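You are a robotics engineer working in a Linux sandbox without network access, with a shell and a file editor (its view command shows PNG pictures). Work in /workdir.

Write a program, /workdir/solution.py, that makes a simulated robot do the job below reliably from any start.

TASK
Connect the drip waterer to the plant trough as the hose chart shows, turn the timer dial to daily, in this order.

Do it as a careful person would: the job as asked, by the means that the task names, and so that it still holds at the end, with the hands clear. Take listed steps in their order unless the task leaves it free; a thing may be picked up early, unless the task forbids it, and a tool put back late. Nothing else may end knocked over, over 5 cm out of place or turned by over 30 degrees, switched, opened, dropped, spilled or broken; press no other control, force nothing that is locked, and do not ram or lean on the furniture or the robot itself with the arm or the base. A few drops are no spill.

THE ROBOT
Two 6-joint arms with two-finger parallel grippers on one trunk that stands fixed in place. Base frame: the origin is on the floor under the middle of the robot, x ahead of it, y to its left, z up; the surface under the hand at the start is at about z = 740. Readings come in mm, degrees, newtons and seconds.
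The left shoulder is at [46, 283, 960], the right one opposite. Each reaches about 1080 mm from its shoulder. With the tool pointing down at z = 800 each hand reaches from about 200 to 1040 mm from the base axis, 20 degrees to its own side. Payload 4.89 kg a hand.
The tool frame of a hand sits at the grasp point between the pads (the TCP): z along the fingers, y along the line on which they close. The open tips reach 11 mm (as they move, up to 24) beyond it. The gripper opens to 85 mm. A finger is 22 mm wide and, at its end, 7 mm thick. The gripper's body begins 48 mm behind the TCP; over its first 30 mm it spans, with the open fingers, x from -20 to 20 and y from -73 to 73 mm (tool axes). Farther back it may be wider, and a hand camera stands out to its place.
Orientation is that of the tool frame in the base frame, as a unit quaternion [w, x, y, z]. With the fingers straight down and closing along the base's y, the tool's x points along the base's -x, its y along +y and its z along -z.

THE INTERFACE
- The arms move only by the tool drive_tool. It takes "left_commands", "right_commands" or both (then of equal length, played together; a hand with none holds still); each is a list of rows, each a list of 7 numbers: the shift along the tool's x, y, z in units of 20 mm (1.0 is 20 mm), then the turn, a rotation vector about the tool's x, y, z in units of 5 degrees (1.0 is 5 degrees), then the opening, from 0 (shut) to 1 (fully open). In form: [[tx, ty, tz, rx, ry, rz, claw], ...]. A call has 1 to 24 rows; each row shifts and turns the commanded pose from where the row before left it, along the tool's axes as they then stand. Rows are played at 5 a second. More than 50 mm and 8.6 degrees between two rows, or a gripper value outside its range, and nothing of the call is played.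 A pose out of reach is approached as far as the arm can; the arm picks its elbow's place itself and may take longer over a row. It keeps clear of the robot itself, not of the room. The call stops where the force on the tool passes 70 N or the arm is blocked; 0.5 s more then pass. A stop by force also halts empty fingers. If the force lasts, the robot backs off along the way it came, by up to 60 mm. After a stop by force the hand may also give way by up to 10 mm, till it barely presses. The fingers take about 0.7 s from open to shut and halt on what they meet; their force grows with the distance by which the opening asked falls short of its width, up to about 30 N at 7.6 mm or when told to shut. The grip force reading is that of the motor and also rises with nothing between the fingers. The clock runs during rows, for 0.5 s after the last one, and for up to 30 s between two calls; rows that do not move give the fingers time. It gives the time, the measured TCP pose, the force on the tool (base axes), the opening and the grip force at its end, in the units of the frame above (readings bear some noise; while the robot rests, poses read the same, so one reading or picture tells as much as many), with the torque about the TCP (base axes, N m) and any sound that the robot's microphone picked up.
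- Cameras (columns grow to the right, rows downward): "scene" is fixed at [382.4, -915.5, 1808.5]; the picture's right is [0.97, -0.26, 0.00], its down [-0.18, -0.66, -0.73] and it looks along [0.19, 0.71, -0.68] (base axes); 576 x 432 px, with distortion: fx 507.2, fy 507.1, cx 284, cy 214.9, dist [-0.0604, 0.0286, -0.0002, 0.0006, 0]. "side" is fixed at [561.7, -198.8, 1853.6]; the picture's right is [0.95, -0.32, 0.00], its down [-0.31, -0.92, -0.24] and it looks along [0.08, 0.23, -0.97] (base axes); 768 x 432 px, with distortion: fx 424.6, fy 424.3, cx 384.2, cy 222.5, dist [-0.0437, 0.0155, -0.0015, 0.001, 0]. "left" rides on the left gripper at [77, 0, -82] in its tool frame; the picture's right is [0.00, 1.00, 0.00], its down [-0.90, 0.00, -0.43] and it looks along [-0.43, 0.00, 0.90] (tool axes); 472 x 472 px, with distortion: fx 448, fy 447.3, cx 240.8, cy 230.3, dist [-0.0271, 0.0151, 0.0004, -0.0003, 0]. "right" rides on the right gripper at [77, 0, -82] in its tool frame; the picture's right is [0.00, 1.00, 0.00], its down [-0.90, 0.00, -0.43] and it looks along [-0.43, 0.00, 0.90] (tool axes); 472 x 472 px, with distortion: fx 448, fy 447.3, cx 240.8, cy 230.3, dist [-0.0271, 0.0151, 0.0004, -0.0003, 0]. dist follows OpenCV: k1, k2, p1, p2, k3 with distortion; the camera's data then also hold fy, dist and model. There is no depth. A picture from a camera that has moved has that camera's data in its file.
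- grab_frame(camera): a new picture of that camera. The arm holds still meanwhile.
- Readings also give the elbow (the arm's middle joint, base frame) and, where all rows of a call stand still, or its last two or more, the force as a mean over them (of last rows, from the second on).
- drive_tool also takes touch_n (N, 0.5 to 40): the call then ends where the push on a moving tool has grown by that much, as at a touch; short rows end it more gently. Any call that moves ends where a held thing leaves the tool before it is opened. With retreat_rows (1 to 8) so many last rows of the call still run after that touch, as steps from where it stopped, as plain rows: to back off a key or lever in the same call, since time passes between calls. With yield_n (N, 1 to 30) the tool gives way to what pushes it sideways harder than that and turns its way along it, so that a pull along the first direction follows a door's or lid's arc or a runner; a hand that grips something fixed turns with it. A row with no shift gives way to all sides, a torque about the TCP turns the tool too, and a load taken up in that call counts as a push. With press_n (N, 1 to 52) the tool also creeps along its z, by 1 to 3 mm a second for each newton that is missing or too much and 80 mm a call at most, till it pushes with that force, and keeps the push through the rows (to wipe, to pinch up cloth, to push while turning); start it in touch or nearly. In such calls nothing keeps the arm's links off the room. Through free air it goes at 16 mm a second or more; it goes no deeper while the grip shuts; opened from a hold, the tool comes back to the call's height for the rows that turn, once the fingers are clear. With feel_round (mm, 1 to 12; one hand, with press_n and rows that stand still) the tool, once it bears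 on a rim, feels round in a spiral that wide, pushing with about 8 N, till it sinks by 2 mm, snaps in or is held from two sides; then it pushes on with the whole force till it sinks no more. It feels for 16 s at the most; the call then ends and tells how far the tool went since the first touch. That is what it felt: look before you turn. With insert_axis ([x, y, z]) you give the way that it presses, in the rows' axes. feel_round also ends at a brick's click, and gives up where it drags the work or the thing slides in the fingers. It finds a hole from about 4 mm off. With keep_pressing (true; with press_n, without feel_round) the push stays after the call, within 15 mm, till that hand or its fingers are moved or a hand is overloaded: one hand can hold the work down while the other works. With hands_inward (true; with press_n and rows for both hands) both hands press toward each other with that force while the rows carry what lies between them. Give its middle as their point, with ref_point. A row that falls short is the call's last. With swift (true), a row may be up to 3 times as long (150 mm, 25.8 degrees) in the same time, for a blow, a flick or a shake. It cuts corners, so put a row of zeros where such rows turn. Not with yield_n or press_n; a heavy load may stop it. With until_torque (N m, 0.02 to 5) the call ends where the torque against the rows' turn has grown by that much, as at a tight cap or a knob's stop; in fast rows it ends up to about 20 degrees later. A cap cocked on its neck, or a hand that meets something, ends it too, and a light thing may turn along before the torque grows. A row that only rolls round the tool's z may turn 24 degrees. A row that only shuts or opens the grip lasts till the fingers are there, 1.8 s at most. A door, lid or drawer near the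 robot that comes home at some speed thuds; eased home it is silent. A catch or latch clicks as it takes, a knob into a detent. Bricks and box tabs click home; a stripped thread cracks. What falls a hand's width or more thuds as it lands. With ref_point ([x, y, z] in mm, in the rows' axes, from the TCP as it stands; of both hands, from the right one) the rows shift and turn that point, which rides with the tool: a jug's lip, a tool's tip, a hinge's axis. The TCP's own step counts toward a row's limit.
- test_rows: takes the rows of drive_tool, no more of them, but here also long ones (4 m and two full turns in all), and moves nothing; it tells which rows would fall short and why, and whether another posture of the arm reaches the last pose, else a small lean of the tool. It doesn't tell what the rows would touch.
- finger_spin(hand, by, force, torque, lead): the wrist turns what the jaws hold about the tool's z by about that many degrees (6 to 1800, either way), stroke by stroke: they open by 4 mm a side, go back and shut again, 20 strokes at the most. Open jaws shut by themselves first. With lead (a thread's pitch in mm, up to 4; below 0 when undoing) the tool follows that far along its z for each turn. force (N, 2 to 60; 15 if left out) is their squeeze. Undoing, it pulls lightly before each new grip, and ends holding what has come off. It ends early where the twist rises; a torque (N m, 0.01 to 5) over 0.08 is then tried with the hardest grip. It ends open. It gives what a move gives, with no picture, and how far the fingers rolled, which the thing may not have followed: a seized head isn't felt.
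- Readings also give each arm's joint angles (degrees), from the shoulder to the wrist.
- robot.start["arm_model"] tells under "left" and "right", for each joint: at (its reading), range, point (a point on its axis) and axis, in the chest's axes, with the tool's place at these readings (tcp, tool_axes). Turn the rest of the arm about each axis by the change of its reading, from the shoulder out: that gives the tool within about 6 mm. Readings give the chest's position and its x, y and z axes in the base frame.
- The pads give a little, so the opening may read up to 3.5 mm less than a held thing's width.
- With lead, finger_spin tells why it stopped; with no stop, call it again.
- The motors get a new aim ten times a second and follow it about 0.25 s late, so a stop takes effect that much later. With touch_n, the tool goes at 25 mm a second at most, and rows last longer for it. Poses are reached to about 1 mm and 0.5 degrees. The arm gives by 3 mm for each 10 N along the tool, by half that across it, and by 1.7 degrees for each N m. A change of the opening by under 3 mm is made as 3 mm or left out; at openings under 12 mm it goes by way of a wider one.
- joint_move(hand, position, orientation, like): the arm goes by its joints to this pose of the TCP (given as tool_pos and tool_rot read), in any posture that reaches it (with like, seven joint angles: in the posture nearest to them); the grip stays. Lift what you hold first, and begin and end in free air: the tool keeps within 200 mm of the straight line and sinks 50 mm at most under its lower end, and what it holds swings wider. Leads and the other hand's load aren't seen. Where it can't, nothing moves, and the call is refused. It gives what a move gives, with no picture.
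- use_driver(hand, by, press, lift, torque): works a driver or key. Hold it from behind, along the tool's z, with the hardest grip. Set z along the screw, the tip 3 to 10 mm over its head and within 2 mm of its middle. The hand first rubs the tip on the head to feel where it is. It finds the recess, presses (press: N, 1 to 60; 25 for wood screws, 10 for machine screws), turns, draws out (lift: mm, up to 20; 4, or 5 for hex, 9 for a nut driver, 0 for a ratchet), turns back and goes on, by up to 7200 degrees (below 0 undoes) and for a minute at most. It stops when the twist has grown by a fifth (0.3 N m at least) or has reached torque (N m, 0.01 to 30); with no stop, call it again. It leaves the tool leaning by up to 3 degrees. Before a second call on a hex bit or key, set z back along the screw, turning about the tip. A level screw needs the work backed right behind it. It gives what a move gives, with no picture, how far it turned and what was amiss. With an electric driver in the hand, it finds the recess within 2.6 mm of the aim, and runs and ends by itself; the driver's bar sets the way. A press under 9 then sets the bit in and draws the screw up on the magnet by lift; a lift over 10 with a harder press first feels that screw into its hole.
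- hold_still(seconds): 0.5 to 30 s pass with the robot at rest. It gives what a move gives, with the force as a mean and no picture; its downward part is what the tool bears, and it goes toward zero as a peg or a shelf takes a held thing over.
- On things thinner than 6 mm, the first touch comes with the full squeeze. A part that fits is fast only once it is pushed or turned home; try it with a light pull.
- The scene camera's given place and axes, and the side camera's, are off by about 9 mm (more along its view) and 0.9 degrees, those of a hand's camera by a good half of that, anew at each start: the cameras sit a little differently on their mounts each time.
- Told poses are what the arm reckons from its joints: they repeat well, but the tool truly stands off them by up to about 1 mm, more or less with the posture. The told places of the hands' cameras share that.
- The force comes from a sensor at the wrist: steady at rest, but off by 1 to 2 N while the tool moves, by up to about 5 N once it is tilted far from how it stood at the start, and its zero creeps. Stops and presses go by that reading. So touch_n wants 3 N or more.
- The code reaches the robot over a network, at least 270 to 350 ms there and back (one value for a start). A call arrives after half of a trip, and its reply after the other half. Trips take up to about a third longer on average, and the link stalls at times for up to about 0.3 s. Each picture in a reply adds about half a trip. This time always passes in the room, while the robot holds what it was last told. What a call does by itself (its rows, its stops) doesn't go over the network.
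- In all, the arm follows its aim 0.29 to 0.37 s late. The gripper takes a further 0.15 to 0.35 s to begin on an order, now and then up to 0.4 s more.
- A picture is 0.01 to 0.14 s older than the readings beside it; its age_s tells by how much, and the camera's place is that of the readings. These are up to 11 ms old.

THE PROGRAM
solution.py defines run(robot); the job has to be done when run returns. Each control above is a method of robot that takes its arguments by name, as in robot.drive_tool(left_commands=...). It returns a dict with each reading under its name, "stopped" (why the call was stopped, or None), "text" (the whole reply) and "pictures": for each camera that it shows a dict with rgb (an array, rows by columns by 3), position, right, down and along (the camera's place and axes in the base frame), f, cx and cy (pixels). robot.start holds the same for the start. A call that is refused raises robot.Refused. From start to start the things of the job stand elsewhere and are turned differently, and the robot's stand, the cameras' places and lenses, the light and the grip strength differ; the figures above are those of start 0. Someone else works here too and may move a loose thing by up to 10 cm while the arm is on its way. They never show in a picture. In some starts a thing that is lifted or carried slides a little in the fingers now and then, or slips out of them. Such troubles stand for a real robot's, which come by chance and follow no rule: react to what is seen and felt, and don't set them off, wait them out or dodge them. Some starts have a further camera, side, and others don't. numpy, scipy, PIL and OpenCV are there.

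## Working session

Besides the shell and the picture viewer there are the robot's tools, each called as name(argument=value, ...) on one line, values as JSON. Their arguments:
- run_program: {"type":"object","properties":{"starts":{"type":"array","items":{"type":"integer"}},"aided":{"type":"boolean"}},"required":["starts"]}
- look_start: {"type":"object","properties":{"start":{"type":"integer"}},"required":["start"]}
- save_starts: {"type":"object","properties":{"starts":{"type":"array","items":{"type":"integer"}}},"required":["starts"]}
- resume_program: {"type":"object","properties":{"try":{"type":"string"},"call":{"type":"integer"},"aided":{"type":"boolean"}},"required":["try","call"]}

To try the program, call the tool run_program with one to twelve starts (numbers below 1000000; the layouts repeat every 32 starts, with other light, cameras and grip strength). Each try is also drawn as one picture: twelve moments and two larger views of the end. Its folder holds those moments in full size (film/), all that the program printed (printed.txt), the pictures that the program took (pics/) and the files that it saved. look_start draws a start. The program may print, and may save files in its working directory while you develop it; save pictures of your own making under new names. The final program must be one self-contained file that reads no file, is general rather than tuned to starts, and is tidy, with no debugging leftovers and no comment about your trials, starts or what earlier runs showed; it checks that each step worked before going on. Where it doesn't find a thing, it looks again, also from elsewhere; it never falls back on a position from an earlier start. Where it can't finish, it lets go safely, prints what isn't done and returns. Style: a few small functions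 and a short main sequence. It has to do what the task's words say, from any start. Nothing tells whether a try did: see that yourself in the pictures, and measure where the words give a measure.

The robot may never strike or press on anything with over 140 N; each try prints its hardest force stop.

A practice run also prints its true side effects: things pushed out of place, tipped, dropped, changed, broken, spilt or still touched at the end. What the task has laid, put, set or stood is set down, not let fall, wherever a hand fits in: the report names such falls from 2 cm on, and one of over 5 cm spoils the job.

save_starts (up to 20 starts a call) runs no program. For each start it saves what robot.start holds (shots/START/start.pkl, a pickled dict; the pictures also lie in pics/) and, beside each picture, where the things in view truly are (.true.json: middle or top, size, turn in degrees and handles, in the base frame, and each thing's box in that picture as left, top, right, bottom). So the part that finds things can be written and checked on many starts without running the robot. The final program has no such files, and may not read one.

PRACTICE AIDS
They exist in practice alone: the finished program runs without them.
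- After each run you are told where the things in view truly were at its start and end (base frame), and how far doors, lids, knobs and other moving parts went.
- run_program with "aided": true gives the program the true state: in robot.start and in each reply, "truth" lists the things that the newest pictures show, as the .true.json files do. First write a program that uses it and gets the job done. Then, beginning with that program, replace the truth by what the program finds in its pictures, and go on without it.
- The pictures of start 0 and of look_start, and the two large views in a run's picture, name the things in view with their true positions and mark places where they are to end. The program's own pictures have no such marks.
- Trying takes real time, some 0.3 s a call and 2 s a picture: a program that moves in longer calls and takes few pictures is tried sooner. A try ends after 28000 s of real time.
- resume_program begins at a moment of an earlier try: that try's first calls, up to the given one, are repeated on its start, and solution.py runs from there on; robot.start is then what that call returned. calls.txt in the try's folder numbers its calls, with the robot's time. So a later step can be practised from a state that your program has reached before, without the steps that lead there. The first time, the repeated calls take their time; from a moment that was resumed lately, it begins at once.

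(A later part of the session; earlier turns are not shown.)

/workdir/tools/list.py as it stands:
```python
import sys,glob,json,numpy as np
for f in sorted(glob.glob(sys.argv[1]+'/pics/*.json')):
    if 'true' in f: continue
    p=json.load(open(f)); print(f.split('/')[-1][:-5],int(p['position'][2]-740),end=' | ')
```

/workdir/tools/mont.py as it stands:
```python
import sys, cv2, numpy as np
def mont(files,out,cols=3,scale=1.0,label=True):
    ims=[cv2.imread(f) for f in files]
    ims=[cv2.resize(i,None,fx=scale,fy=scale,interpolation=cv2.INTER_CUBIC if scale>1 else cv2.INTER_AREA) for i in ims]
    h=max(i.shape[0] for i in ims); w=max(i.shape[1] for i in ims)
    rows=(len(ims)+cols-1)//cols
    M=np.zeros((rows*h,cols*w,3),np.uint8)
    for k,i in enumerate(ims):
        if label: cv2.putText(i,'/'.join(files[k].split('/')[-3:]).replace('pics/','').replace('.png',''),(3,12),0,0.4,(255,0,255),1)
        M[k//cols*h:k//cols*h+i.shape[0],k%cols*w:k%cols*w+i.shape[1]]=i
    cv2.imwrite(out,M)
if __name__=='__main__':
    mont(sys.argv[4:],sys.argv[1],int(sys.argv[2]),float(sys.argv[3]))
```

run_program(starts=[32002,64003,128004,256008,512012,96013,320025,640026,960029,160000,800009,480010])

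```text
start 32002: the program ran to its end; ended at 445 s after 192 calls; force stops 0; side effects: none; picture: runs/025_start32002/film.png
truly, at the start (base frame, mm): yellow hose middle [418.0, -316.0, 745.0]; yellow connector middle [439.0, -30.0, 747.0], turned -6.0 degrees; yellow connector middle [369.0, -599.0, 748.0], turned 88.0 degrees; red hose middle [354.0, -463.0, 744.0]; red connector middle [337.0, -175.0, 747.0], turned -4.0 degrees; red connector middle [375.0, -751.0, 747.0], turned -4.0 degrees; blue hose middle [377.0, -343.0, 744.0]; blue connector middle [346.0, -56.0, 747.0], turned -2.0 degrees; blue connector middle [420.0, -628.0, 747.0], turned -1.0 degrees; timer dial middle [551.0, -213.0, 879.0], turned to 0.0 degrees (shut 0.0, open 180.0); drip waterer middle [568.0, -235.0, 805.0], turned -80.0 degrees
truly, at the end (base frame, mm): yellow hose middle [400.0, -413.0, 757.0]; yellow connector middle [492.0, -186.0, 778.0], turned -109.0 degrees; yellow connector middle [508.0, -619.0, 778.0], turned 90.0 degrees; red hose middle [357.0, -343.0, 758.0]; red connector middle [503.0, -247.0, 778.0], turned 177.0 degrees; red connector middle [498.0, -429.0, 778.0], turned -79.0 degrees; blue hose middle [371.0, -443.0, 757.0]; blue connector middle [514.0, -308.0, 778.0], turned 101.0 degrees; blue connector middle [503.0, -524.0, 778.0], turned 102.0 degrees; timer dial middle [551.0, -213.0, 879.0], turned to 90.5 degrees (shut 0.0, open 180.0); drip waterer middle [568.0, -235.0, 805.0], turned -80.0 degrees; hose chart middle [791.0, -342.0, 873.0], turned -91.0 degrees; plant trough middle [570.0, -521.0, 815.0], turned -87.0 degrees
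truly, parts that move: timer dial turns from 0 (shut) to 180 (open) degrees: 0 at the start, 0 to 90.5 on the way, 90.5 at the end; kit box lid flap turns from 90 (shut) to 0 (open) degrees: 0 at the start, 0 to 0 on the way, 0 at the end; kit box lid turns from 90 (shut) to 0 (open) degrees: 0 at the start, 0 to 0 on the way, 0 at the end; kit box right lid wing turns from 90 (shut) to 0 (open) degrees: 0 at the start, 0 to 0 on the way, 0 at the end
Done: the three hoses are connected and the timer is at daily.

start 64003: the program ran to its end; ended at 558 s after 230 calls; force stops 0; side effects: none; picture: runs/025_start64003/film.png
truly, at the start (base frame, mm): yellow hose middle [402.0, -383.0, 746.0]; yellow connector middle [318.0, -107.0, 748.0], turned 109.0 degrees; yellow connector middle [469.0, -664.0, 747.0], turned -4.0 degrees; red hose middle [333.0, -304.0, 744.0]; red connector middle [360.0, -17.0, 747.0], turned -13.0 degrees; red connector middle [314.0, -592.0, 747.0], turned -15.0 degrees; blue hose middle [406.0, -340.0, 744.0]; blue connector middle [419.0, -52.0, 747.0], turned -7.0 degrees; blue connector middle [394.0, -627.0, 747.0], turned -8.0 degrees; timer dial middle [533.0, -140.0, 879.0], turned to 0.0 degrees (shut 0.0, open 180.0); drip waterer middle [552.0, -160.0, 805.0], turned -74.0 degrees; kit box left lid wing middle [326.0, -1039.0, 741.0], turned to 0.0 degrees (shut 90.0, open 0.0)
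truly, at the end (base frame, mm): yellow hose middle [409.0, -360.0, 762.0]; yellow connector middle [471.0, -119.0, 778.0], turned 131.0 degrees; yellow connector middle [530.0, -565.0, 778.0], turned 97.0 degrees; red hose middle [352.0, -296.0, 758.0]; red connector middle [488.0, -178.0, 778.0], turned -179.0 degrees; red connector middle [499.0, -378.0, 778.0], turned 82.0 degrees; blue hose middle [375.0, -391.0, 756.0]; blue connector middle [505.0, -238.0, 778.0], turned 174.0 degrees; blue connector middle [514.0, -471.0, 778.0], turned 99.0 degrees; timer dial middle [533.0, -140.0, 879.0], turned to 90.4 degrees (shut 0.0, open 180.0); drip waterer middle [552.0, -160.0, 805.0], turned -74.0 degrees; hose chart middle [786.0, -331.0, 873.0], turned -93.0 degrees; plant trough middle [580.0, -460.0, 815.0], turned -81.0 degrees
truly, parts that move: timer dial turns from 0 (shut) to 180 (open) degrees: 0 at the start, 0 to 90.4 on the way, 90.4 at the end; kit box left lid wing turns from 90 (shut) to 0 (open) degrees: 0 at the start, 0 to 0 on the way, 0 at the end; kit box lid flap turns from 90 (shut) to 0 (open) degrees: 0 at the start, 0 to 0 on the way, 0 at the end; kit box lid turns from 90 (shut) to 0 (open) degrees: 0 at the start, 0 to 0 on the way, 0 at the end; kit box right lid wing turns from 90 (shut) to 0 (open) degrees: 0 at the start, 0 to 0 on the way, 0 at the end; kit box back wall turns from 90 (shut) to 0 (open) degrees: -0 at the start, -0 to -0 on the way, -0 at the end
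Done: the three hoses are connected and the timer is at daily.

start 128004: the program ran to its end; ended at 515 s after 235 calls; force stops 0; side effects: none; picture: runs/025_start128004/film.png
truly, at the start (base frame, mm): yellow hose middle [468.0, -358.0, 745.0]; yellow connector middle [403.0, -77.0, 747.0], turned 4.0 degrees; yellow connector middle [553.0, -634.0, 748.0], turned 112.0 degrees; red hose middle [328.0, -334.0, 744.0]; red connector middle [346.0, -46.0, 747.0], turned -8.0 degrees; red connector middle [311.0, -622.0, 747.0], turned -11.0 degrees; blue hose middle [513.0, -432.0, 744.0]; blue connector middle [514.0, -142.0, 747.0], turned -11.0 degrees; blue connector middle [508.0, -720.0, 747.0], turned -21.0 degrees; timer dial middle [622.0, -182.0, 879.0], turned to 0.0 degrees (shut 0.0, open 180.0)
truly, at the end (base frame, mm): yellow hose middle [466.0, -370.0, 761.0]; yellow connector middle [565.0, -148.0, 778.0], turned 127.0 degrees; yellow connector middle [563.0, -590.0, 778.0], turned 82.0 degrees; red hose middle [431.0, -306.0, 759.0]; red connector middle [570.0, -210.0, 778.0], turned 118.0 degrees; red connector middle [581.0, -401.0, 778.0], turned -82.0 degrees; blue hose middle [434.0, -401.0, 756.0]; blue connector middle [575.0, -272.0, 778.0], turned 169.0 degrees; blue connector middle [572.0, -496.0, 778.0], turned 149.0 degrees; timer dial middle [622.0, -182.0, 879.0], turned to 89.8 degrees (shut 0.0, open 180.0); drip waterer middle [636.0, -205.0, 805.0], turned -86.0 degrees; plant trough middle [639.0, -502.0, 815.0], turned -95.0 degrees; hose chart middle [839.0, -471.0, 873.0], turned -92.0 degrees
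truly, parts that move: timer dial turns from 0 (shut) to 180 (open) degrees: 0 at the start, 0 to 89.8 on the way, 89.8 at the end; kit box lid flap turns from 90 (shut) to 0 (open) degrees: 0 at the start, 0 to 0 on the way, 0 at the end; kit box right lid wing turns from 90 (shut) to 0 (open) degrees: 0 at the start, 0 to 0 on the way, 0 at the end; kit box lid turns from 90 (shut) to 0 (open) degrees: 0 at the start, 0 to 0 on the way, 0 at the end
Trying again: the yellow hose does not lie free where it was seen.
Trying again: the yellow hose does not lie free where it was seen.
Trying again: the yellow hose does not lie free where it was seen.
Trying again: the yellow hose does not lie free where it was seen.
Done: the three hoses are connected and the timer is at daily.

start 256008: the program ran to its end; ended at 487 s after 212 calls; force stops 0; side effects: none; picture: runs/025_start256008/film.png
truly, at the start (base frame, mm): yellow hose middle [476.0, -296.0, 744.0]; yellow connector middle [516.0, -12.0, 747.0], turned -13.0 degrees; yellow connector middle [440.0, -582.0, 747.0], turned -10.0 degrees; red hose middle [345.0, -351.0, 744.0]; red connector middle [336.0, -63.0, 747.0], turned -3.0 degrees; red connector middle [354.0, -639.0, 747.0], turned -5.0 degrees; blue hose middle [495.0, -448.0, 746.0]; blue connector middle [442.0, -164.0, 748.0], turned 104.0 degrees; blue connector middle [527.0, -734.0, 747.0], turned -126.0 degrees; timer dial middle [611.0, -192.0, 879.0], turned to 0.0 degrees (shut 0.0, open 180.0)
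truly, at the end (base frame, mm): yellow hose middle [423.0, -407.0, 760.0]; yellow connector middle [546.0, -185.0, 778.0], turned 164.0 degrees; yellow connector middle [516.0, -600.0, 778.0], turned 57.0 degrees; red hose middle [400.0, -330.0, 759.0]; red connector middle [576.0, -239.0, 778.0], turned 125.0 degrees; red connector middle [502.0, -410.0, 778.0], turned 85.0 degrees; blue hose middle [420.0, -418.0, 757.0]; blue connector middle [606.0, -293.0, 778.0], turned 119.0 degrees; blue connector middle [509.0, -505.0, 778.0], turned 94.0 degrees; timer dial middle [611.0, -192.0, 879.0], turned to 89.9 degrees (shut 0.0, open 180.0); drip waterer middle [634.0, -206.0, 805.0], turned -61.0 degrees; hose chart middle [846.0, -400.0, 873.0], turned -90.0 degrees; plant trough middle [575.0, -500.0, 815.0], turned -86.0 degrees
truly, parts that move: timer dial turns from 0 (shut) to 180 (open) degrees: 0 at the start, 0 to 89.9 on the way, 89.9 at the end; kit box lid flap turns from 90 (shut) to 0 (open) degrees: 0 at the start, 0 to 0 on the way, 0 at the end; kit box left lid wing turns from 90 (shut) to 0 (open) degrees: 0 at the start, 0 to 0 on the way, 0 at the end; kit box lid turns from 90 (shut) to 0 (open) degrees: 0 at the start, 0 to 0 on the way, 0 at the end; kit box right lid wing turns from 90 (shut) to 0 (open) degrees: 0 at the start, 0 to 0 on the way, 0 at the end
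Done: the three hoses are connected and the timer is at daily.

start 512012: the program ran to its end; ended at 694 s after 312 calls; force stops 0; side effects: none; picture: runs/025_start512012/film.png
truly, at the start (base frame, mm): yellow hose middle [395.0, -320.0, 744.0]; yellow connector middle [405.0, -37.0, 747.0], turned -18.0 degrees; yellow connector middle [477.0, -588.0, 748.0], turned 122.0 degrees; red hose middle [328.0, -417.0, 744.0]; red connector middle [337.0, -129.0, 747.0], turned -5.0 degrees; red connector middle [324.0, -706.0, 747.0], turned -5.0 degrees; blue hose middle [446.0, -391.0, 744.0]; blue connector middle [429.0, -103.0, 747.0], turned -4.0 degrees; blue connector middle [463.0, -679.0, 747.0], turned -8.0 degrees; timer dial middle [539.0, -186.0, 879.0], turned to 0.0 degrees (shut 0.0, open 180.0); plant trough middle [563.0, -511.0, 815.0], turned -88.0 degrees
truly, at the end (base frame, mm): yellow hose middle [397.0, -387.0, 759.0]; yellow connector middle [483.0, -154.0, 778.0], turned -150.0 degrees; yellow connector middle [500.0, -607.0, 778.0], turned 55.0 degrees; red hose middle [348.0, -322.0, 757.0]; red connector middle [488.0, -215.0, 778.0], turned 147.0 degrees; red connector middle [494.0, -418.0, 778.0], turned -49.0 degrees; blue hose middle [378.0, -420.0, 758.0]; blue connector middle [493.0, -276.0, 778.0], turned -126.0 degrees; blue connector middle [497.0, -513.0, 778.0], turned 103.0 degrees; timer dial middle [539.0, -186.0, 879.0], turned to 90.1 degrees (shut 0.0, open 180.0); drip waterer middle [554.0, -209.0, 805.0], turned -85.0 degrees; plant trough middle [563.0, -511.0, 815.0], turned -88.0 degrees; hose chart middle [797.0, -470.0, 873.0], turned -91.0 degrees
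truly, parts that move: timer dial turns from 0 (shut) to 180 (open) degrees: 0 at the start, 0 to 90.1 on the way, 90.1 at the end; kit box lid flap turns from 90 (shut) to 0 (open) degrees: 0 at the start, 0 to 0 on the way, 0 at the end; kit box left lid wing turns from 90 (shut) to 0 (open) degrees: 0 at the start, 0 to 0 on the way, 0 at the end; kit box lid turns from 90 (shut) to 0 (open) degrees: 0 at the start, 0 to 0 on the way, 0 at the end; kit box right lid wing turns from 90 (shut) to 0 (open) degrees: 0 at the start, 0 to 0 on the way, 0 at the end
Trying again: the blue hose does not lie free where it was seen.
Trying again: the blue hose does not lie free where it was seen.
Trying again: the blue hose does not lie free where it was seen.
Trying again: the blue hose does not lie free where it was seen.
Done: the three hoses are connected and the timer is at daily.

start 96013: the program ran to its end; ended at 477 s after 214 calls; force stops 0; side effects: none; picture: runs/025_start96013/film.png
truly, at the start (base frame, mm): yellow hose middle [456.0, -602.0, 746.0]; yellow connector middle [405.0, -320.0, 747.0], turned -5.0 degrees; yellow connector middle [505.0, -884.0, 747.0], turned -171.0 degrees; red hose middle [357.0, -441.0, 744.0]; red connector middle [381.0, -153.0, 747.0], turned -9.0 degrees; red connector middle [334.0, -728.0, 747.0], turned -12.0 degrees; blue hose middle [476.0, -521.0, 745.0]; blue connector middle [446.0, -234.0, 747.0], turned -167.0 degrees; blue connector middle [521.0, -805.0, 748.0], turned 33.0 degrees; timer dial middle [561.0, -339.0, 879.0], turned to 0.0 degrees (shut 0.0, open 180.0)
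truly, at the end (base frame, mm): yellow hose middle [427.0, -520.0, 758.0]; yellow connector middle [511.0, -297.0, 778.0], turned -146.0 degrees; yellow connector middle [523.0, -743.0, 778.0], turned 48.0 degrees; red hose middle [377.0, -454.0, 759.0]; red connector middle [505.0, -358.0, 778.0], turned 140.0 degrees; red connector middle [536.0, -554.0, 778.0], turned 82.0 degrees; blue hose middle [375.0, -531.0, 757.0]; blue connector middle [500.0, -419.0, 778.0], turned 138.0 degrees; blue connector middle [529.0, -648.0, 778.0], turned -101.0 degrees; timer dial middle [561.0, -339.0, 879.0], turned to 89.7 degrees (shut 0.0, open 180.0); drip waterer middle [572.0, -364.0, 805.0], turned -95.0 degrees; plant trough middle [596.0, -653.0, 815.0], turned -94.0 degrees; hose chart middle [831.0, -622.0, 873.0], turned -91.0 degrees
truly, parts that move: timer dial turns from 0 (shut) to 180 (open) degrees: 0 at the start, 0 to 89.7 on the way, 89.7 at the end; kit box lid flap turns from 90 (shut) to 0 (open) degrees: 0 at the start, 0 to 0 on the way, 0 at the end
Done: the three hoses are connected and the timer is at daily.

start 320025: the program ran to its end; ended at 511 s after 228 calls; force stops 0; side effects: none; picture: runs/025_start320025/film.png
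truly, at the start (base frame, mm): yellow hose middle [430.0, -302.0, 744.0]; yellow connector middle [472.0, -16.0, 747.0], turned -19.0 degrees; yellow connector middle [389.0, -587.0, 747.0], turned -16.0 degrees; red hose middle [386.0, -361.0, 744.0]; red connector middle [431.0, -76.0, 747.0], turned -13.0 degrees; red connector middle [342.0, -646.0, 747.0], turned -16.0 degrees; blue hose middle [480.0, -449.0, 744.0]; blue connector middle [481.0, -161.0, 747.0], turned -12.0 degrees; blue connector middle [489.0, -737.0, 747.0], turned -9.0 degrees; timer dial middle [603.0, -207.0, 879.0], turned to 0.0 degrees (shut 0.0, open 180.0); drip waterer middle [618.0, -229.0, 805.0], turned -85.0 degrees; plant trough middle [566.0, -511.0, 815.0], turned -91.0 degrees
truly, at the end (base frame, mm): yellow hose middle [421.0, -389.0, 760.0]; yellow connector middle [546.0, -174.0, 778.0], turned 137.0 degrees; yellow connector middle [498.0, -604.0, 778.0], turned 13.0 degrees; red hose middle [384.0, -312.0, 758.0]; red connector middle [552.0, -235.0, 778.0], turned 134.0 degrees; red connector middle [502.0, -414.0, 778.0], turned -18.0 degrees; blue hose middle [388.0, -413.0, 756.0]; blue connector middle [557.0, -297.0, 778.0], turned 98.0 degrees; blue connector middle [500.0, -509.0, 778.0], turned 93.0 degrees; timer dial middle [603.0, -207.0, 879.0], turned to 89.8 degrees (shut 0.0, open 180.0); drip waterer middle [618.0, -229.0, 805.0], turned -85.0 degrees; hose chart middle [797.0, -375.0, 873.0], turned -89.0 degrees; plant trough middle [566.0, -511.0, 815.0], turned -91.0 degrees
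truly, parts that move: timer dial turns from 0 (shut) to 180 (open) degrees: 0 at the start, 0 to 89.8 on the way, 89.8 at the end; kit box lid flap turns from 90 (shut) to 0 (open) degrees: 0 at the start, 0 to 0 on the way, 0 at the end; kit box left lid wing turns from 90 (shut) to 0 (open) degrees: 0 at the start, 0 to 0 on the way, 0 at the end; kit box lid turns from 90 (shut) to 0 (open) degrees: 0 at the start, 0 to 0 on the way, 0 at the end; kit box right lid wing turns from 90 (shut) to 0 (open) degrees: 0 at the start, 0 to 0 on the way, 0 at the end; kit box right back ear turns from 90 (shut) to 0 (open) degrees: 0 at the start, 0 to 0 on the way, 0 at the end
Trying again: the yellow connector has slid too far in the fingers.
Done: the three hoses are connected and the timer is at daily.

start 640026: the program ran to its end; ended at 612 s after 243 calls; force stops 0; side effects: none; picture: runs/025_start640026/film.png
truly, at the start (base frame, mm): yellow hose middle [406.0, -538.0, 744.0]; yellow connector middle [432.0, -251.0, 747.0], turned -11.0 degrees; yellow connector middle [381.0, -825.0, 747.0], turned -12.0 degrees; red hose middle [327.0, -415.0, 744.0]; red connector middle [348.0, -128.0, 747.0], turned -9.0 degrees; red connector middle [307.0, -703.0, 747.0], turned -11.0 degrees; blue hose middle [471.0, -386.0, 744.0]; blue connector middle [474.0, -97.0, 747.0], turned -7.0 degrees; blue connector middle [468.0, -674.0, 747.0], turned -10.0 degrees; timer dial middle [536.0, -266.0, 879.0], turned to 0.0 degrees (shut 0.0, open 180.0); drip waterer middle [550.0, -290.0, 805.0], turned -89.0 degrees
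truly, at the end (base frame, mm): yellow hose middle [386.0, -442.0, 757.0]; yellow connector middle [482.0, -230.0, 778.0], turned 120.0 degrees; yellow connector middle [510.0, -652.0, 778.0], turned -25.0 degrees; red hose middle [399.0, -432.0, 757.0]; red connector middle [483.0, -292.0, 778.0], turned 127.0 degrees; red connector middle [536.0, -464.0, 778.0], turned 83.0 degrees; blue hose middle [363.0, -459.0, 758.0]; blue connector middle [485.0, -354.0, 778.0], turned -144.0 degrees; blue connector middle [523.0, -558.0, 778.0], turned 92.0 degrees; timer dial middle [536.0, -266.0, 879.0], turned to 89.7 degrees (shut 0.0, open 180.0); drip waterer middle [550.0, -290.0, 805.0], turned -89.0 degrees; hose chart middle [790.0, -444.0, 873.0], turned -89.0 degrees; plant trough middle [589.0, -567.0, 815.0], turned -98.0 degrees
truly, parts that move: timer dial turns from 0 (shut) to 180 (open) degrees: 0 at the start, 0 to 89.7 on the way, 89.7 at the end; kit box lid flap turns from 90 (shut) to 0 (open) degrees: 0 at the start, 0 to 0 on the way, 0 at the end; kit box left lid wing turns from 90 (shut) to 0 (open) degrees: 0 at the start, 0 to 0 on the way, 0 at the end; kit box lid turns from 90 (shut) to 0 (open) degrees: 0 at the start, 0 to 0 on the way, 0 at the end; kit box right lid wing turns from 90 (shut) to 0 (open) degrees: 0 at the start, 0 to 0 on the way, 0 at the end
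Done: the three hoses are connected and the timer is at daily.

start 960029: the program ran to its end; ended at 794 s after 341 calls; force stops 0; side effects: none; picture: runs/025_start960029/film.png
truly, at the start (base frame, mm): yellow hose middle [284.0, -380.0, 745.0]; yellow connector middle [358.0, -102.0, 747.0], turned -17.0 degrees; yellow connector middle [248.0, -665.0, 747.0], turned -126.0 degrees; red hose middle [309.0, -344.0, 744.0]; red connector middle [276.0, -59.0, 747.0], turned -2.0 degrees; red connector middle [324.0, -631.0, 747.0], turned -10.0 degrees; blue hose middle [437.0, -394.0, 744.0]; blue connector middle [447.0, -105.0, 747.0], turned -8.0 degrees; blue connector middle [427.0, -682.0, 747.0], turned -11.0 degrees; timer dial middle [558.0, -133.0, 879.0], turned to 0.0 degrees (shut 0.0, open 180.0); drip waterer middle [581.0, -147.0, 805.0], turned -59.0 degrees
truly, at the end (base frame, mm): yellow hose middle [363.0, -343.0, 764.0]; yellow connector middle [493.0, -128.0, 778.0], turned -85.0 degrees; yellow connector middle [458.0, -539.0, 778.0], turned 90.0 degrees; red hose middle [357.0, -274.0, 759.0]; red connector middle [525.0, -181.0, 778.0], turned 155.0 degrees; red connector middle [470.0, -349.0, 778.0], turned 70.0 degrees; blue hose middle [372.0, -352.0, 756.0]; blue connector middle [557.0, -234.0, 778.0], turned 122.0 degrees; blue connector middle [464.0, -444.0, 778.0], turned 86.0 degrees; timer dial middle [558.0, -133.0, 879.0], turned to 90.0 degrees (shut 0.0, open 180.0); drip waterer middle [582.0, -146.0, 805.0], turned -59.0 degrees; hose chart middle [796.0, -350.0, 873.0], turned -90.0 degrees; plant trough middle [530.0, -448.0, 815.0], turned -94.0 degrees
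truly, parts that move: timer dial turns from 0 (shut) to 180 (open) degrees: 0 at the start, 0 to 90 on the way, 90 at the end; kit box lid flap turns from 90 (shut) to 0 (open) degrees: 0 at the start, 0 to 0 on the way, 0 at the end; kit box left lid wing turns from 90 (shut) to 0 (open) degrees: 0 at the start, 0 to 0 on the way, 0 at the end; kit box lid turns from 90 (shut) to 0 (open) degrees: 0 at the start, 0 to 0 on the way, 0 at the end; kit box right lid wing turns from 90 (shut) to 0 (open) degrees: 0 at the start, 0 to 0 on the way, 0 at the end; kit box back wall turns from 90 (shut) to 0 (open) degrees: -0 at the start, -0 to -0 on the way, -0 at the end
Trying again: the right hand fell short.
Trying again: the right hand fell short.
Trying again: the fingers came down on something.
Trying again: the fingers came down on something.
Done: the three hoses are connected and the timer is at daily.

start 160000: the program ran to its end; ended at 625 s after 313 calls; force stops 0; side effects: none; picture: runs/025_start160000/film.png
truly, at the start (base frame, mm): yellow hose middle [582.0, 15.0, 744.0]; yellow connector middle [582.0, 304.0, 747.0], turned -6.0 degrees; yellow connector middle [582.0, -273.0, 747.0], turned -7.0 degrees; red hose middle [502.0, -22.0, 744.0]; red connector middle [513.0, 267.0, 747.0], turned -7.0 degrees; red connector middle [492.0, -310.0, 747.0], turned -9.0 degrees; blue hose middle [636.0, -65.0, 744.0]; blue connector middle [604.0, 222.0, 747.0], turned 0.0 degrees; blue connector middle [669.0, -352.0, 747.0], turned -3.0 degrees; timer dial middle [709.0, 201.0, 879.0], turned to 0.0 degrees (shut 0.0, open 180.0); drip waterer middle [723.0, 178.0, 805.0], turned -89.0 degrees
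truly, at the end (base frame, mm): yellow hose middle [539.0, 15.0, 756.0]; yellow connector middle [654.0, 237.0, 778.0], turned 113.0 degrees; yellow connector middle [554.0, -267.0, 747.0], turned 9.0 degrees; red hose middle [521.0, -35.0, 751.0]; red connector middle [656.0, 176.0, 778.0], turned -57.0 degrees; red connector middle [469.0, -315.0, 748.0], turned 79.0 degrees; blue hose middle [547.0, -168.0, 748.0]; blue connector middle [532.0, 113.0, 747.0], turned -7.0 degrees; blue connector middle [663.0, -423.0, 748.0], turned -146.0 degrees; timer dial middle [709.0, 201.0, 879.0], turned to 0.0 degrees (shut 0.0, open 180.0); drip waterer middle [723.0, 178.0, 805.0], turned -89.0 degrees
truly, parts that move: timer dial turns from 0 (shut) to 180 (open) degrees: 0 at the start, 0 to 0 on the way, 0 at the end
Trying again: stopped in row 12 (left hand): the held thing left the tool; the commanded pose is now the measured one.
Trying again: the blue hose can't be taken anywhere.
Trying again: the blue hose can't be taken anywhere.
Trying again: the blue hose can't be taken anywhere.
Trying again: the blue hose can't be taken anywhere.
Trying again: the blue hose can't be taken anywhere.
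Trying again: the blue hose can't be taken anywhere.
Trying again: the blue hose can't be taken anywhere.
Trying again: the blue hose can't be taken anywhere.
Trying again: the blue hose can't be taken anywhere.
Trying again: the blue hose can't be taken anywhere.
Trying again: the blue hose can't be taken anywhere.
Trying again: the blue hose can't be taken anywhere.
Trying again: the blue hose can't be taken anywhere.
Trying again: the blue hose can't be taken anywhere.
Trying again: the blue hose can't be taken anywhere.
Trying again: the blue hose can't be taken anywhere.
Trying again: the blue hose can't be taken anywhere.
Trying again: the blue hose can't be taken anywhere.
Trying again: the blue hose can't be taken anywhere.
Trying again: the blue hose can't be taken anywhere.
Not done: the hoses are not connected and the timer is not set, as the work on the waterer did not come off.

start 800009: the program ran to its end; ended at 793 s after 357 calls; force stops 0; side effects: none; picture: runs/025_start800009/film.png
truly, at the start (base frame, mm): yellow hose middle [614.0, -22.0, 745.0]; yellow connector middle [414.0, 185.0, 747.0], turned 38.0 degrees; yellow connector middle [791.0, -247.0, 748.0], turned 121.0 degrees; red hose middle [764.0, -168.0, 744.0]; red connector middle [520.0, -15.0, 747.0], turned 52.0 degrees; red connector middle [1009.0, -321.0, 747.0], turned 48.0 degrees; blue hose middle [637.0, 22.0, 744.0]; blue connector middle [444.0, 237.0, 747.0], turned 33.0 degrees; blue connector middle [838.0, -185.0, 747.0], turned 29.0 degrees; timer dial middle [672.0, 182.0, 879.0], turned to 0.0 degrees (shut 0.0, open 180.0)
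truly, at the end (base frame, mm): yellow hose middle [672.0, -73.0, 763.0]; yellow connector middle [609.0, 164.0, 778.0], turned -138.0 degrees; yellow connector middle [887.0, -187.0, 778.0], turned 121.0 degrees; red hose middle [642.0, -78.0, 761.0]; red connector middle [658.0, 125.0, 778.0], turned -175.0 degrees; red connector middle [774.0, -36.0, 778.0], turned -36.0 degrees; blue hose middle [667.0, -106.0, 759.0]; blue connector middle [705.0, 87.0, 778.0], turned -62.0 degrees; blue connector middle [831.0, -111.0, 778.0], turned 151.0 degrees; timer dial middle [672.0, 182.0, 879.0], turned to 90.1 degrees (shut 0.0, open 180.0); drip waterer middle [699.0, 177.0, 805.0], turned -39.0 degrees; hose chart middle [952.0, 226.0, 873.0], turned -49.0 degrees; plant trough middle [884.0, -71.0, 815.0], turned -53.0 degrees
truly, parts that move: timer dial turns from 0 (shut) to 180 (open) degrees: 0 at the start, 0 to 90.1 on the way, 90.1 at the end; kit box lid flap turns from 90 (shut) to 0 (open) degrees: 0 at the start, 0 to 0 on the way, 0 at the end; kit box left lid wing turns from 90 (shut) to 0 (open) degrees: 0 at the start, 0 to 0 on the way, 0 at the end; kit box lid turns from 90 (shut) to 0 (open) degrees: 0 at the start, 0 to 0 on the way, 0 at the end; kit box right lid wing turns from 90 (shut) to 0 (open) degrees: 0 at the start, 0 to 0 on the way, 0 at the end
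Trying again: stopped in row 5 (right hand): the force on the tool changed by as much as was asked; the commanded pose now lies on the row's line, as far along as the tool got.
Trying again: stopped in row 5 (right hand): the force on the tool changed by as much as was asked; the commanded pose now lies on the row's line, as far along as the tool got.
Trying again: stopped in row 6 (right hand): the force on the tool changed by as much as was asked; the commanded pose now lies on the row's line, as far along as the tool got.
Trying again: stopped in row 6 (right hand): the force on the tool changed by as much as was asked; the commanded pose now lies on the row's line, as far along as the tool got.
Trying again: stopped in row 9 (right hand): the force on the tool changed by as much as was asked; the commanded pose now lies on the row's line, as far along as the tool got.
Trying again: stopped in row 8 (right hand): the force on the tool changed by as much as was asked; the commanded pose now lies on the row's line, as far along as the tool got.
Done: the three hoses are connected and the timer is at daily.

start 480010: the program ran to its end; ended at 543 s after 235 calls; force stops 0; side effects: none; picture: runs/025_start480010/film.png
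truly, at the start (base frame, mm): yellow hose middle [616.0, -56.0, 744.0]; yellow connector middle [669.0, 228.0, 747.0], turned -17.0 degrees; yellow connector middle [563.0, -340.0, 747.0], turned -17.0 degrees; red hose middle [526.0, 36.0, 745.0]; red connector middle [537.0, 324.0, 747.0], turned -162.0 degrees; red connector middle [498.0, -251.0, 747.0], turned -45.0 degrees; blue hose middle [512.0, 113.0, 747.0]; blue connector middle [447.0, 394.0, 748.0], turned -167.0 degrees; blue connector middle [552.0, -172.0, 748.0], turned 72.0 degrees; timer dial middle [739.0, 249.0, 879.0], turned to 0.0 degrees (shut 0.0, open 180.0)
truly, at the end (base frame, mm): yellow hose middle [565.0, 75.0, 760.0]; yellow connector middle [686.0, 287.0, 778.0], turned 8.0 degrees; yellow connector middle [629.0, -156.0, 778.0], turned -113.0 degrees; red hose middle [537.0, 90.0, 759.0]; red connector middle [685.0, 225.0, 778.0], turned 117.0 degrees; red connector middle [647.0, 32.0, 778.0], turned 87.0 degrees; blue hose middle [538.0, 102.0, 761.0]; blue connector middle [685.0, 164.0, 778.0], turned 93.0 degrees; blue connector middle [638.0, -62.0, 778.0], turned -93.0 degrees; timer dial middle [739.0, 249.0, 879.0], turned to 89.9 degrees (shut 0.0, open 180.0); drip waterer middle [752.0, 225.0, 805.0], turned -90.0 degrees; hose chart middle [938.0, 47.0, 873.0], turned -91.0 degrees; plant trough middle [705.0, -68.0, 815.0], turned -95.0 degrees
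truly, parts that move: timer dial turns from 0 (shut) to 180 (open) degrees: 0 at the start, 0 to 89.9 on the way, 89.9 at the end; kit box lid flap turns from 90 (shut) to 0 (open) degrees: 0 at the start, 0 to 0 on the way, 0 at the end; kit box left lid wing turns from 90 (shut) to 0 (open) degrees: 0 at the start, 0 to 0 on the way, 0 at the end; kit box lid turns from 90 (shut) to 0 (open) degrees: 0 at the start, 0 to 0 on the way, 0 at the end; kit box right lid wing turns from 90 (shut) to 0 (open) degrees: 0 at the start, 0 to 0 on the way, 0 at the end
Trying again: the left hand fell short.
Done: the three hoses are connected and the timer is at daily.
```

```bash
cd /workdir; grep -E "SURVEY|PLUG|SHIFT|Trying|order|plan|held width|heard|stopped" runs/025_start160000/log.txt | cut -c1-220 | head -64;  python3 tools/list.py runs/025_start160000
```

```text
SURVEY waterer set() 62.0
   order {'blue': 21, 'yellow': 53, 'red': 54}
   plan blue left [604. 218. 743.  97.  15.   0.] room -7.6 gap -9.4
   SHIFT blue left [613. 134. 745. -43.  25.   0.] 88 45   [533. 137. 745. -88.  25.   0.] end [604. 221.  97.] 
   held width 5.2
SURVEY waterer set() 105.0
   order {'blue': 48, 'red': 56, 'yellow': 67}
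   plan blue left [525. 224. 743.  96.  15.   0.] room -11.7 gap 70.0
   SHIFT blue left [539. 118. 740. -86.   0.   0.] 112 0  bundled [ 587.  116.  740. -116.    0.    0.] end [524. 227.  96.] 
   held width 9.2
SURVEY waterer set() 149.7
   order {'blue': 21, 'yellow': 27, 'red': 65}
   plan blue left [605. 222. 743.  81.  15.   0.] room -9.4 gap -3.1
   SHIFT blue left [587. 128. 740.  76.   0.   0.] 100 0  bundled [539. 130. 740.  91.   0.   0.] end [605. 225.  81.] 
   held width 8.8
SURVEY waterer set() 194.8
   order {'blue': 49, 'red': 65, 'yellow': 71}
   plan blue left [521. 225. 743.  97.  15.   0.] room -11.6 gap 72.8
   SHIFT blue left [535. 130. 740. -86.   0.   0.] 100 0  bundled [ 567.  129.  740. -116.    0.    0.] end [521. 228.  97.] 
   held width 9.7
SURVEY waterer set() 238.2
   order {'blue': 23, 'yellow': 54, 'red': 65}
   plan blue left [598. 221. 743.  69.  15.   0.] room -1.1 gap 9.7
   SHIFT blue left [584. 176. 740.  70.   0.   0.] 52 0  bundled [534. 118. 740.  85.   0.   0.] end [599. 224.  69.] 
   held width 5.7
SURVEY waterer set() 280.4
   order {'yellow': 35, 'blue': 46, 'red': 65}
   plan yellow left [561. 233. 743.  73.  15.   0.] room 25.4 gap 43.9
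   PLUG yellow left goal [-90.  62.  51.] [15.  0.]
   held width 14.7
SURVEY waterer {'yellow'} 326.8
   order {'blue': 50, 'red': 65}
   plan blue left [517. 165. 743.  78.  15.   0.] room -11.3 gap 82.5
   SHIFT blue left [509. 107. 740.  88.   0.   0.] 64 0  bundled [555.  65. 740.  58.   0.   0.] end [518. 169.  78.] 
   held width 10.1
SURVEY waterer {'yellow'} 370.2
   order {'red': 9, 'blue': 42}
   plan red left [639. 199. 743.  61.  15.   0.] room 9.4 gap -25.0
   SHIFT red left [613. 144. 745.  62.  25.   0.] 64 0   [469. 150. 745.  77.  25.   0.] end [641. 202.  61.] 
   held width 5.2
SURVEY waterer {'yellow'} 411.9
   order {'red': 111, 'blue': 300}
   plan red left [472. 214. 743.  93.  15.   0.] room 54.3 gap 81.6
   PLUG red left goal [-90.   0.  51.] [15.  0.]
   held width 14.7
SURVEY waterer {'red', 'yellow'} 465.0
   order {'blue': 300}
   SHIFT blue left [495.   2. 740. -79.   0.   0.] 136 0  bundled [ 571. -101.  740. -109.    0.    0.] end [513. 141.  57.] 
   held width 9.7
       507.1 left [531.8 -45.5 789.6 -92.9  -0.2  -0.1] [ 0.3  0.8 -1.9] ['stopped in row 12 (left hand): the held thing left the tool; the commanded pose is now the measured one']
Trying again: stopped in row 12 (left hand): the held thing left the tool; the commanded pose is now the measured one.
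SURVEY waterer {'red', 'yellow'} 519.8
   order {'blue': 46}
   plan blue left [531. 108. 743.  77.  15.   0.] room -11.6 gap 55.3
Trying again: the blue hose can't be taken anywhere.
SURVEY waterer {'red', 'yellow'} 530.8
   order {'blue': 46}
Trying again: the blue hose can't be taken anywhere.
SURVEY waterer {'red', 'yellow'} 535.6
   order {'blue': 46}
Trying again: the blue hose can't be taken anywhere.
SURVEY waterer {'red', 'yellow'} 540.3
   order {'blue': 46}
   plan blue left [531. 108. 743.  77.  15.   0.] room -11.7 gap 55.3
000_left 483 | 000_right 564 | 000_scene 1242 | 000_side 1108 | 005_left 459 | 010_right 458 | 015_left 357 | 019_left 267 | 022_left 267 | 028_left 153 | 033_right 357 | 036_right 266 | 040_right 265 | 045_right 151 | 050_left 458 | 056_left 143 | 071_left 459 | 076_left 180 | 091_left 458 | 096_left 180 | 109_left 460 | 114_left 181 | 128_left 460 | 132_left 181 | 145_left 459 | 150_left 159 | 158_left 133 | 160_left 117 | 168_left 459 | 172_left 180 | 185_left 459 | 189_left 143 | 202_left 459 | 205_left 460 | 210_left 161 | 218_left 133 | 220_left 113 | 228_left 460 | 231_left 459 | 234_left 459 | 240_left 180 | 255_left 459 | 260_left 459 | 266_left 460 | 271_left 460 | 276_left 459 | 281_left 460 | 286_left 459 | 291_left 460 | 297_left 459 | 302_left 459 | 307_left 459 | 312_left 459 | 317_left 459 | 322_left 460 | 327_left 460 | 333_left 459 | 338_left 460 | 343_left 459 | 348_left 459 | 353_left 460 | 
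```

```bash
cd /workdir && P=runs/025_start160000/pics; python3 tools/mont.py view/a.png 4 0.9 $P/050_left.png $P/071_left.png $P/091_left.png $P/109_left.png $P/128_left.png $P/145_left.png $P/168_left.png $P/185_left.png $P/202_left.png $P/228_left.png $P/240_left.png $P/255_left.png
```

```text
(no output)
```

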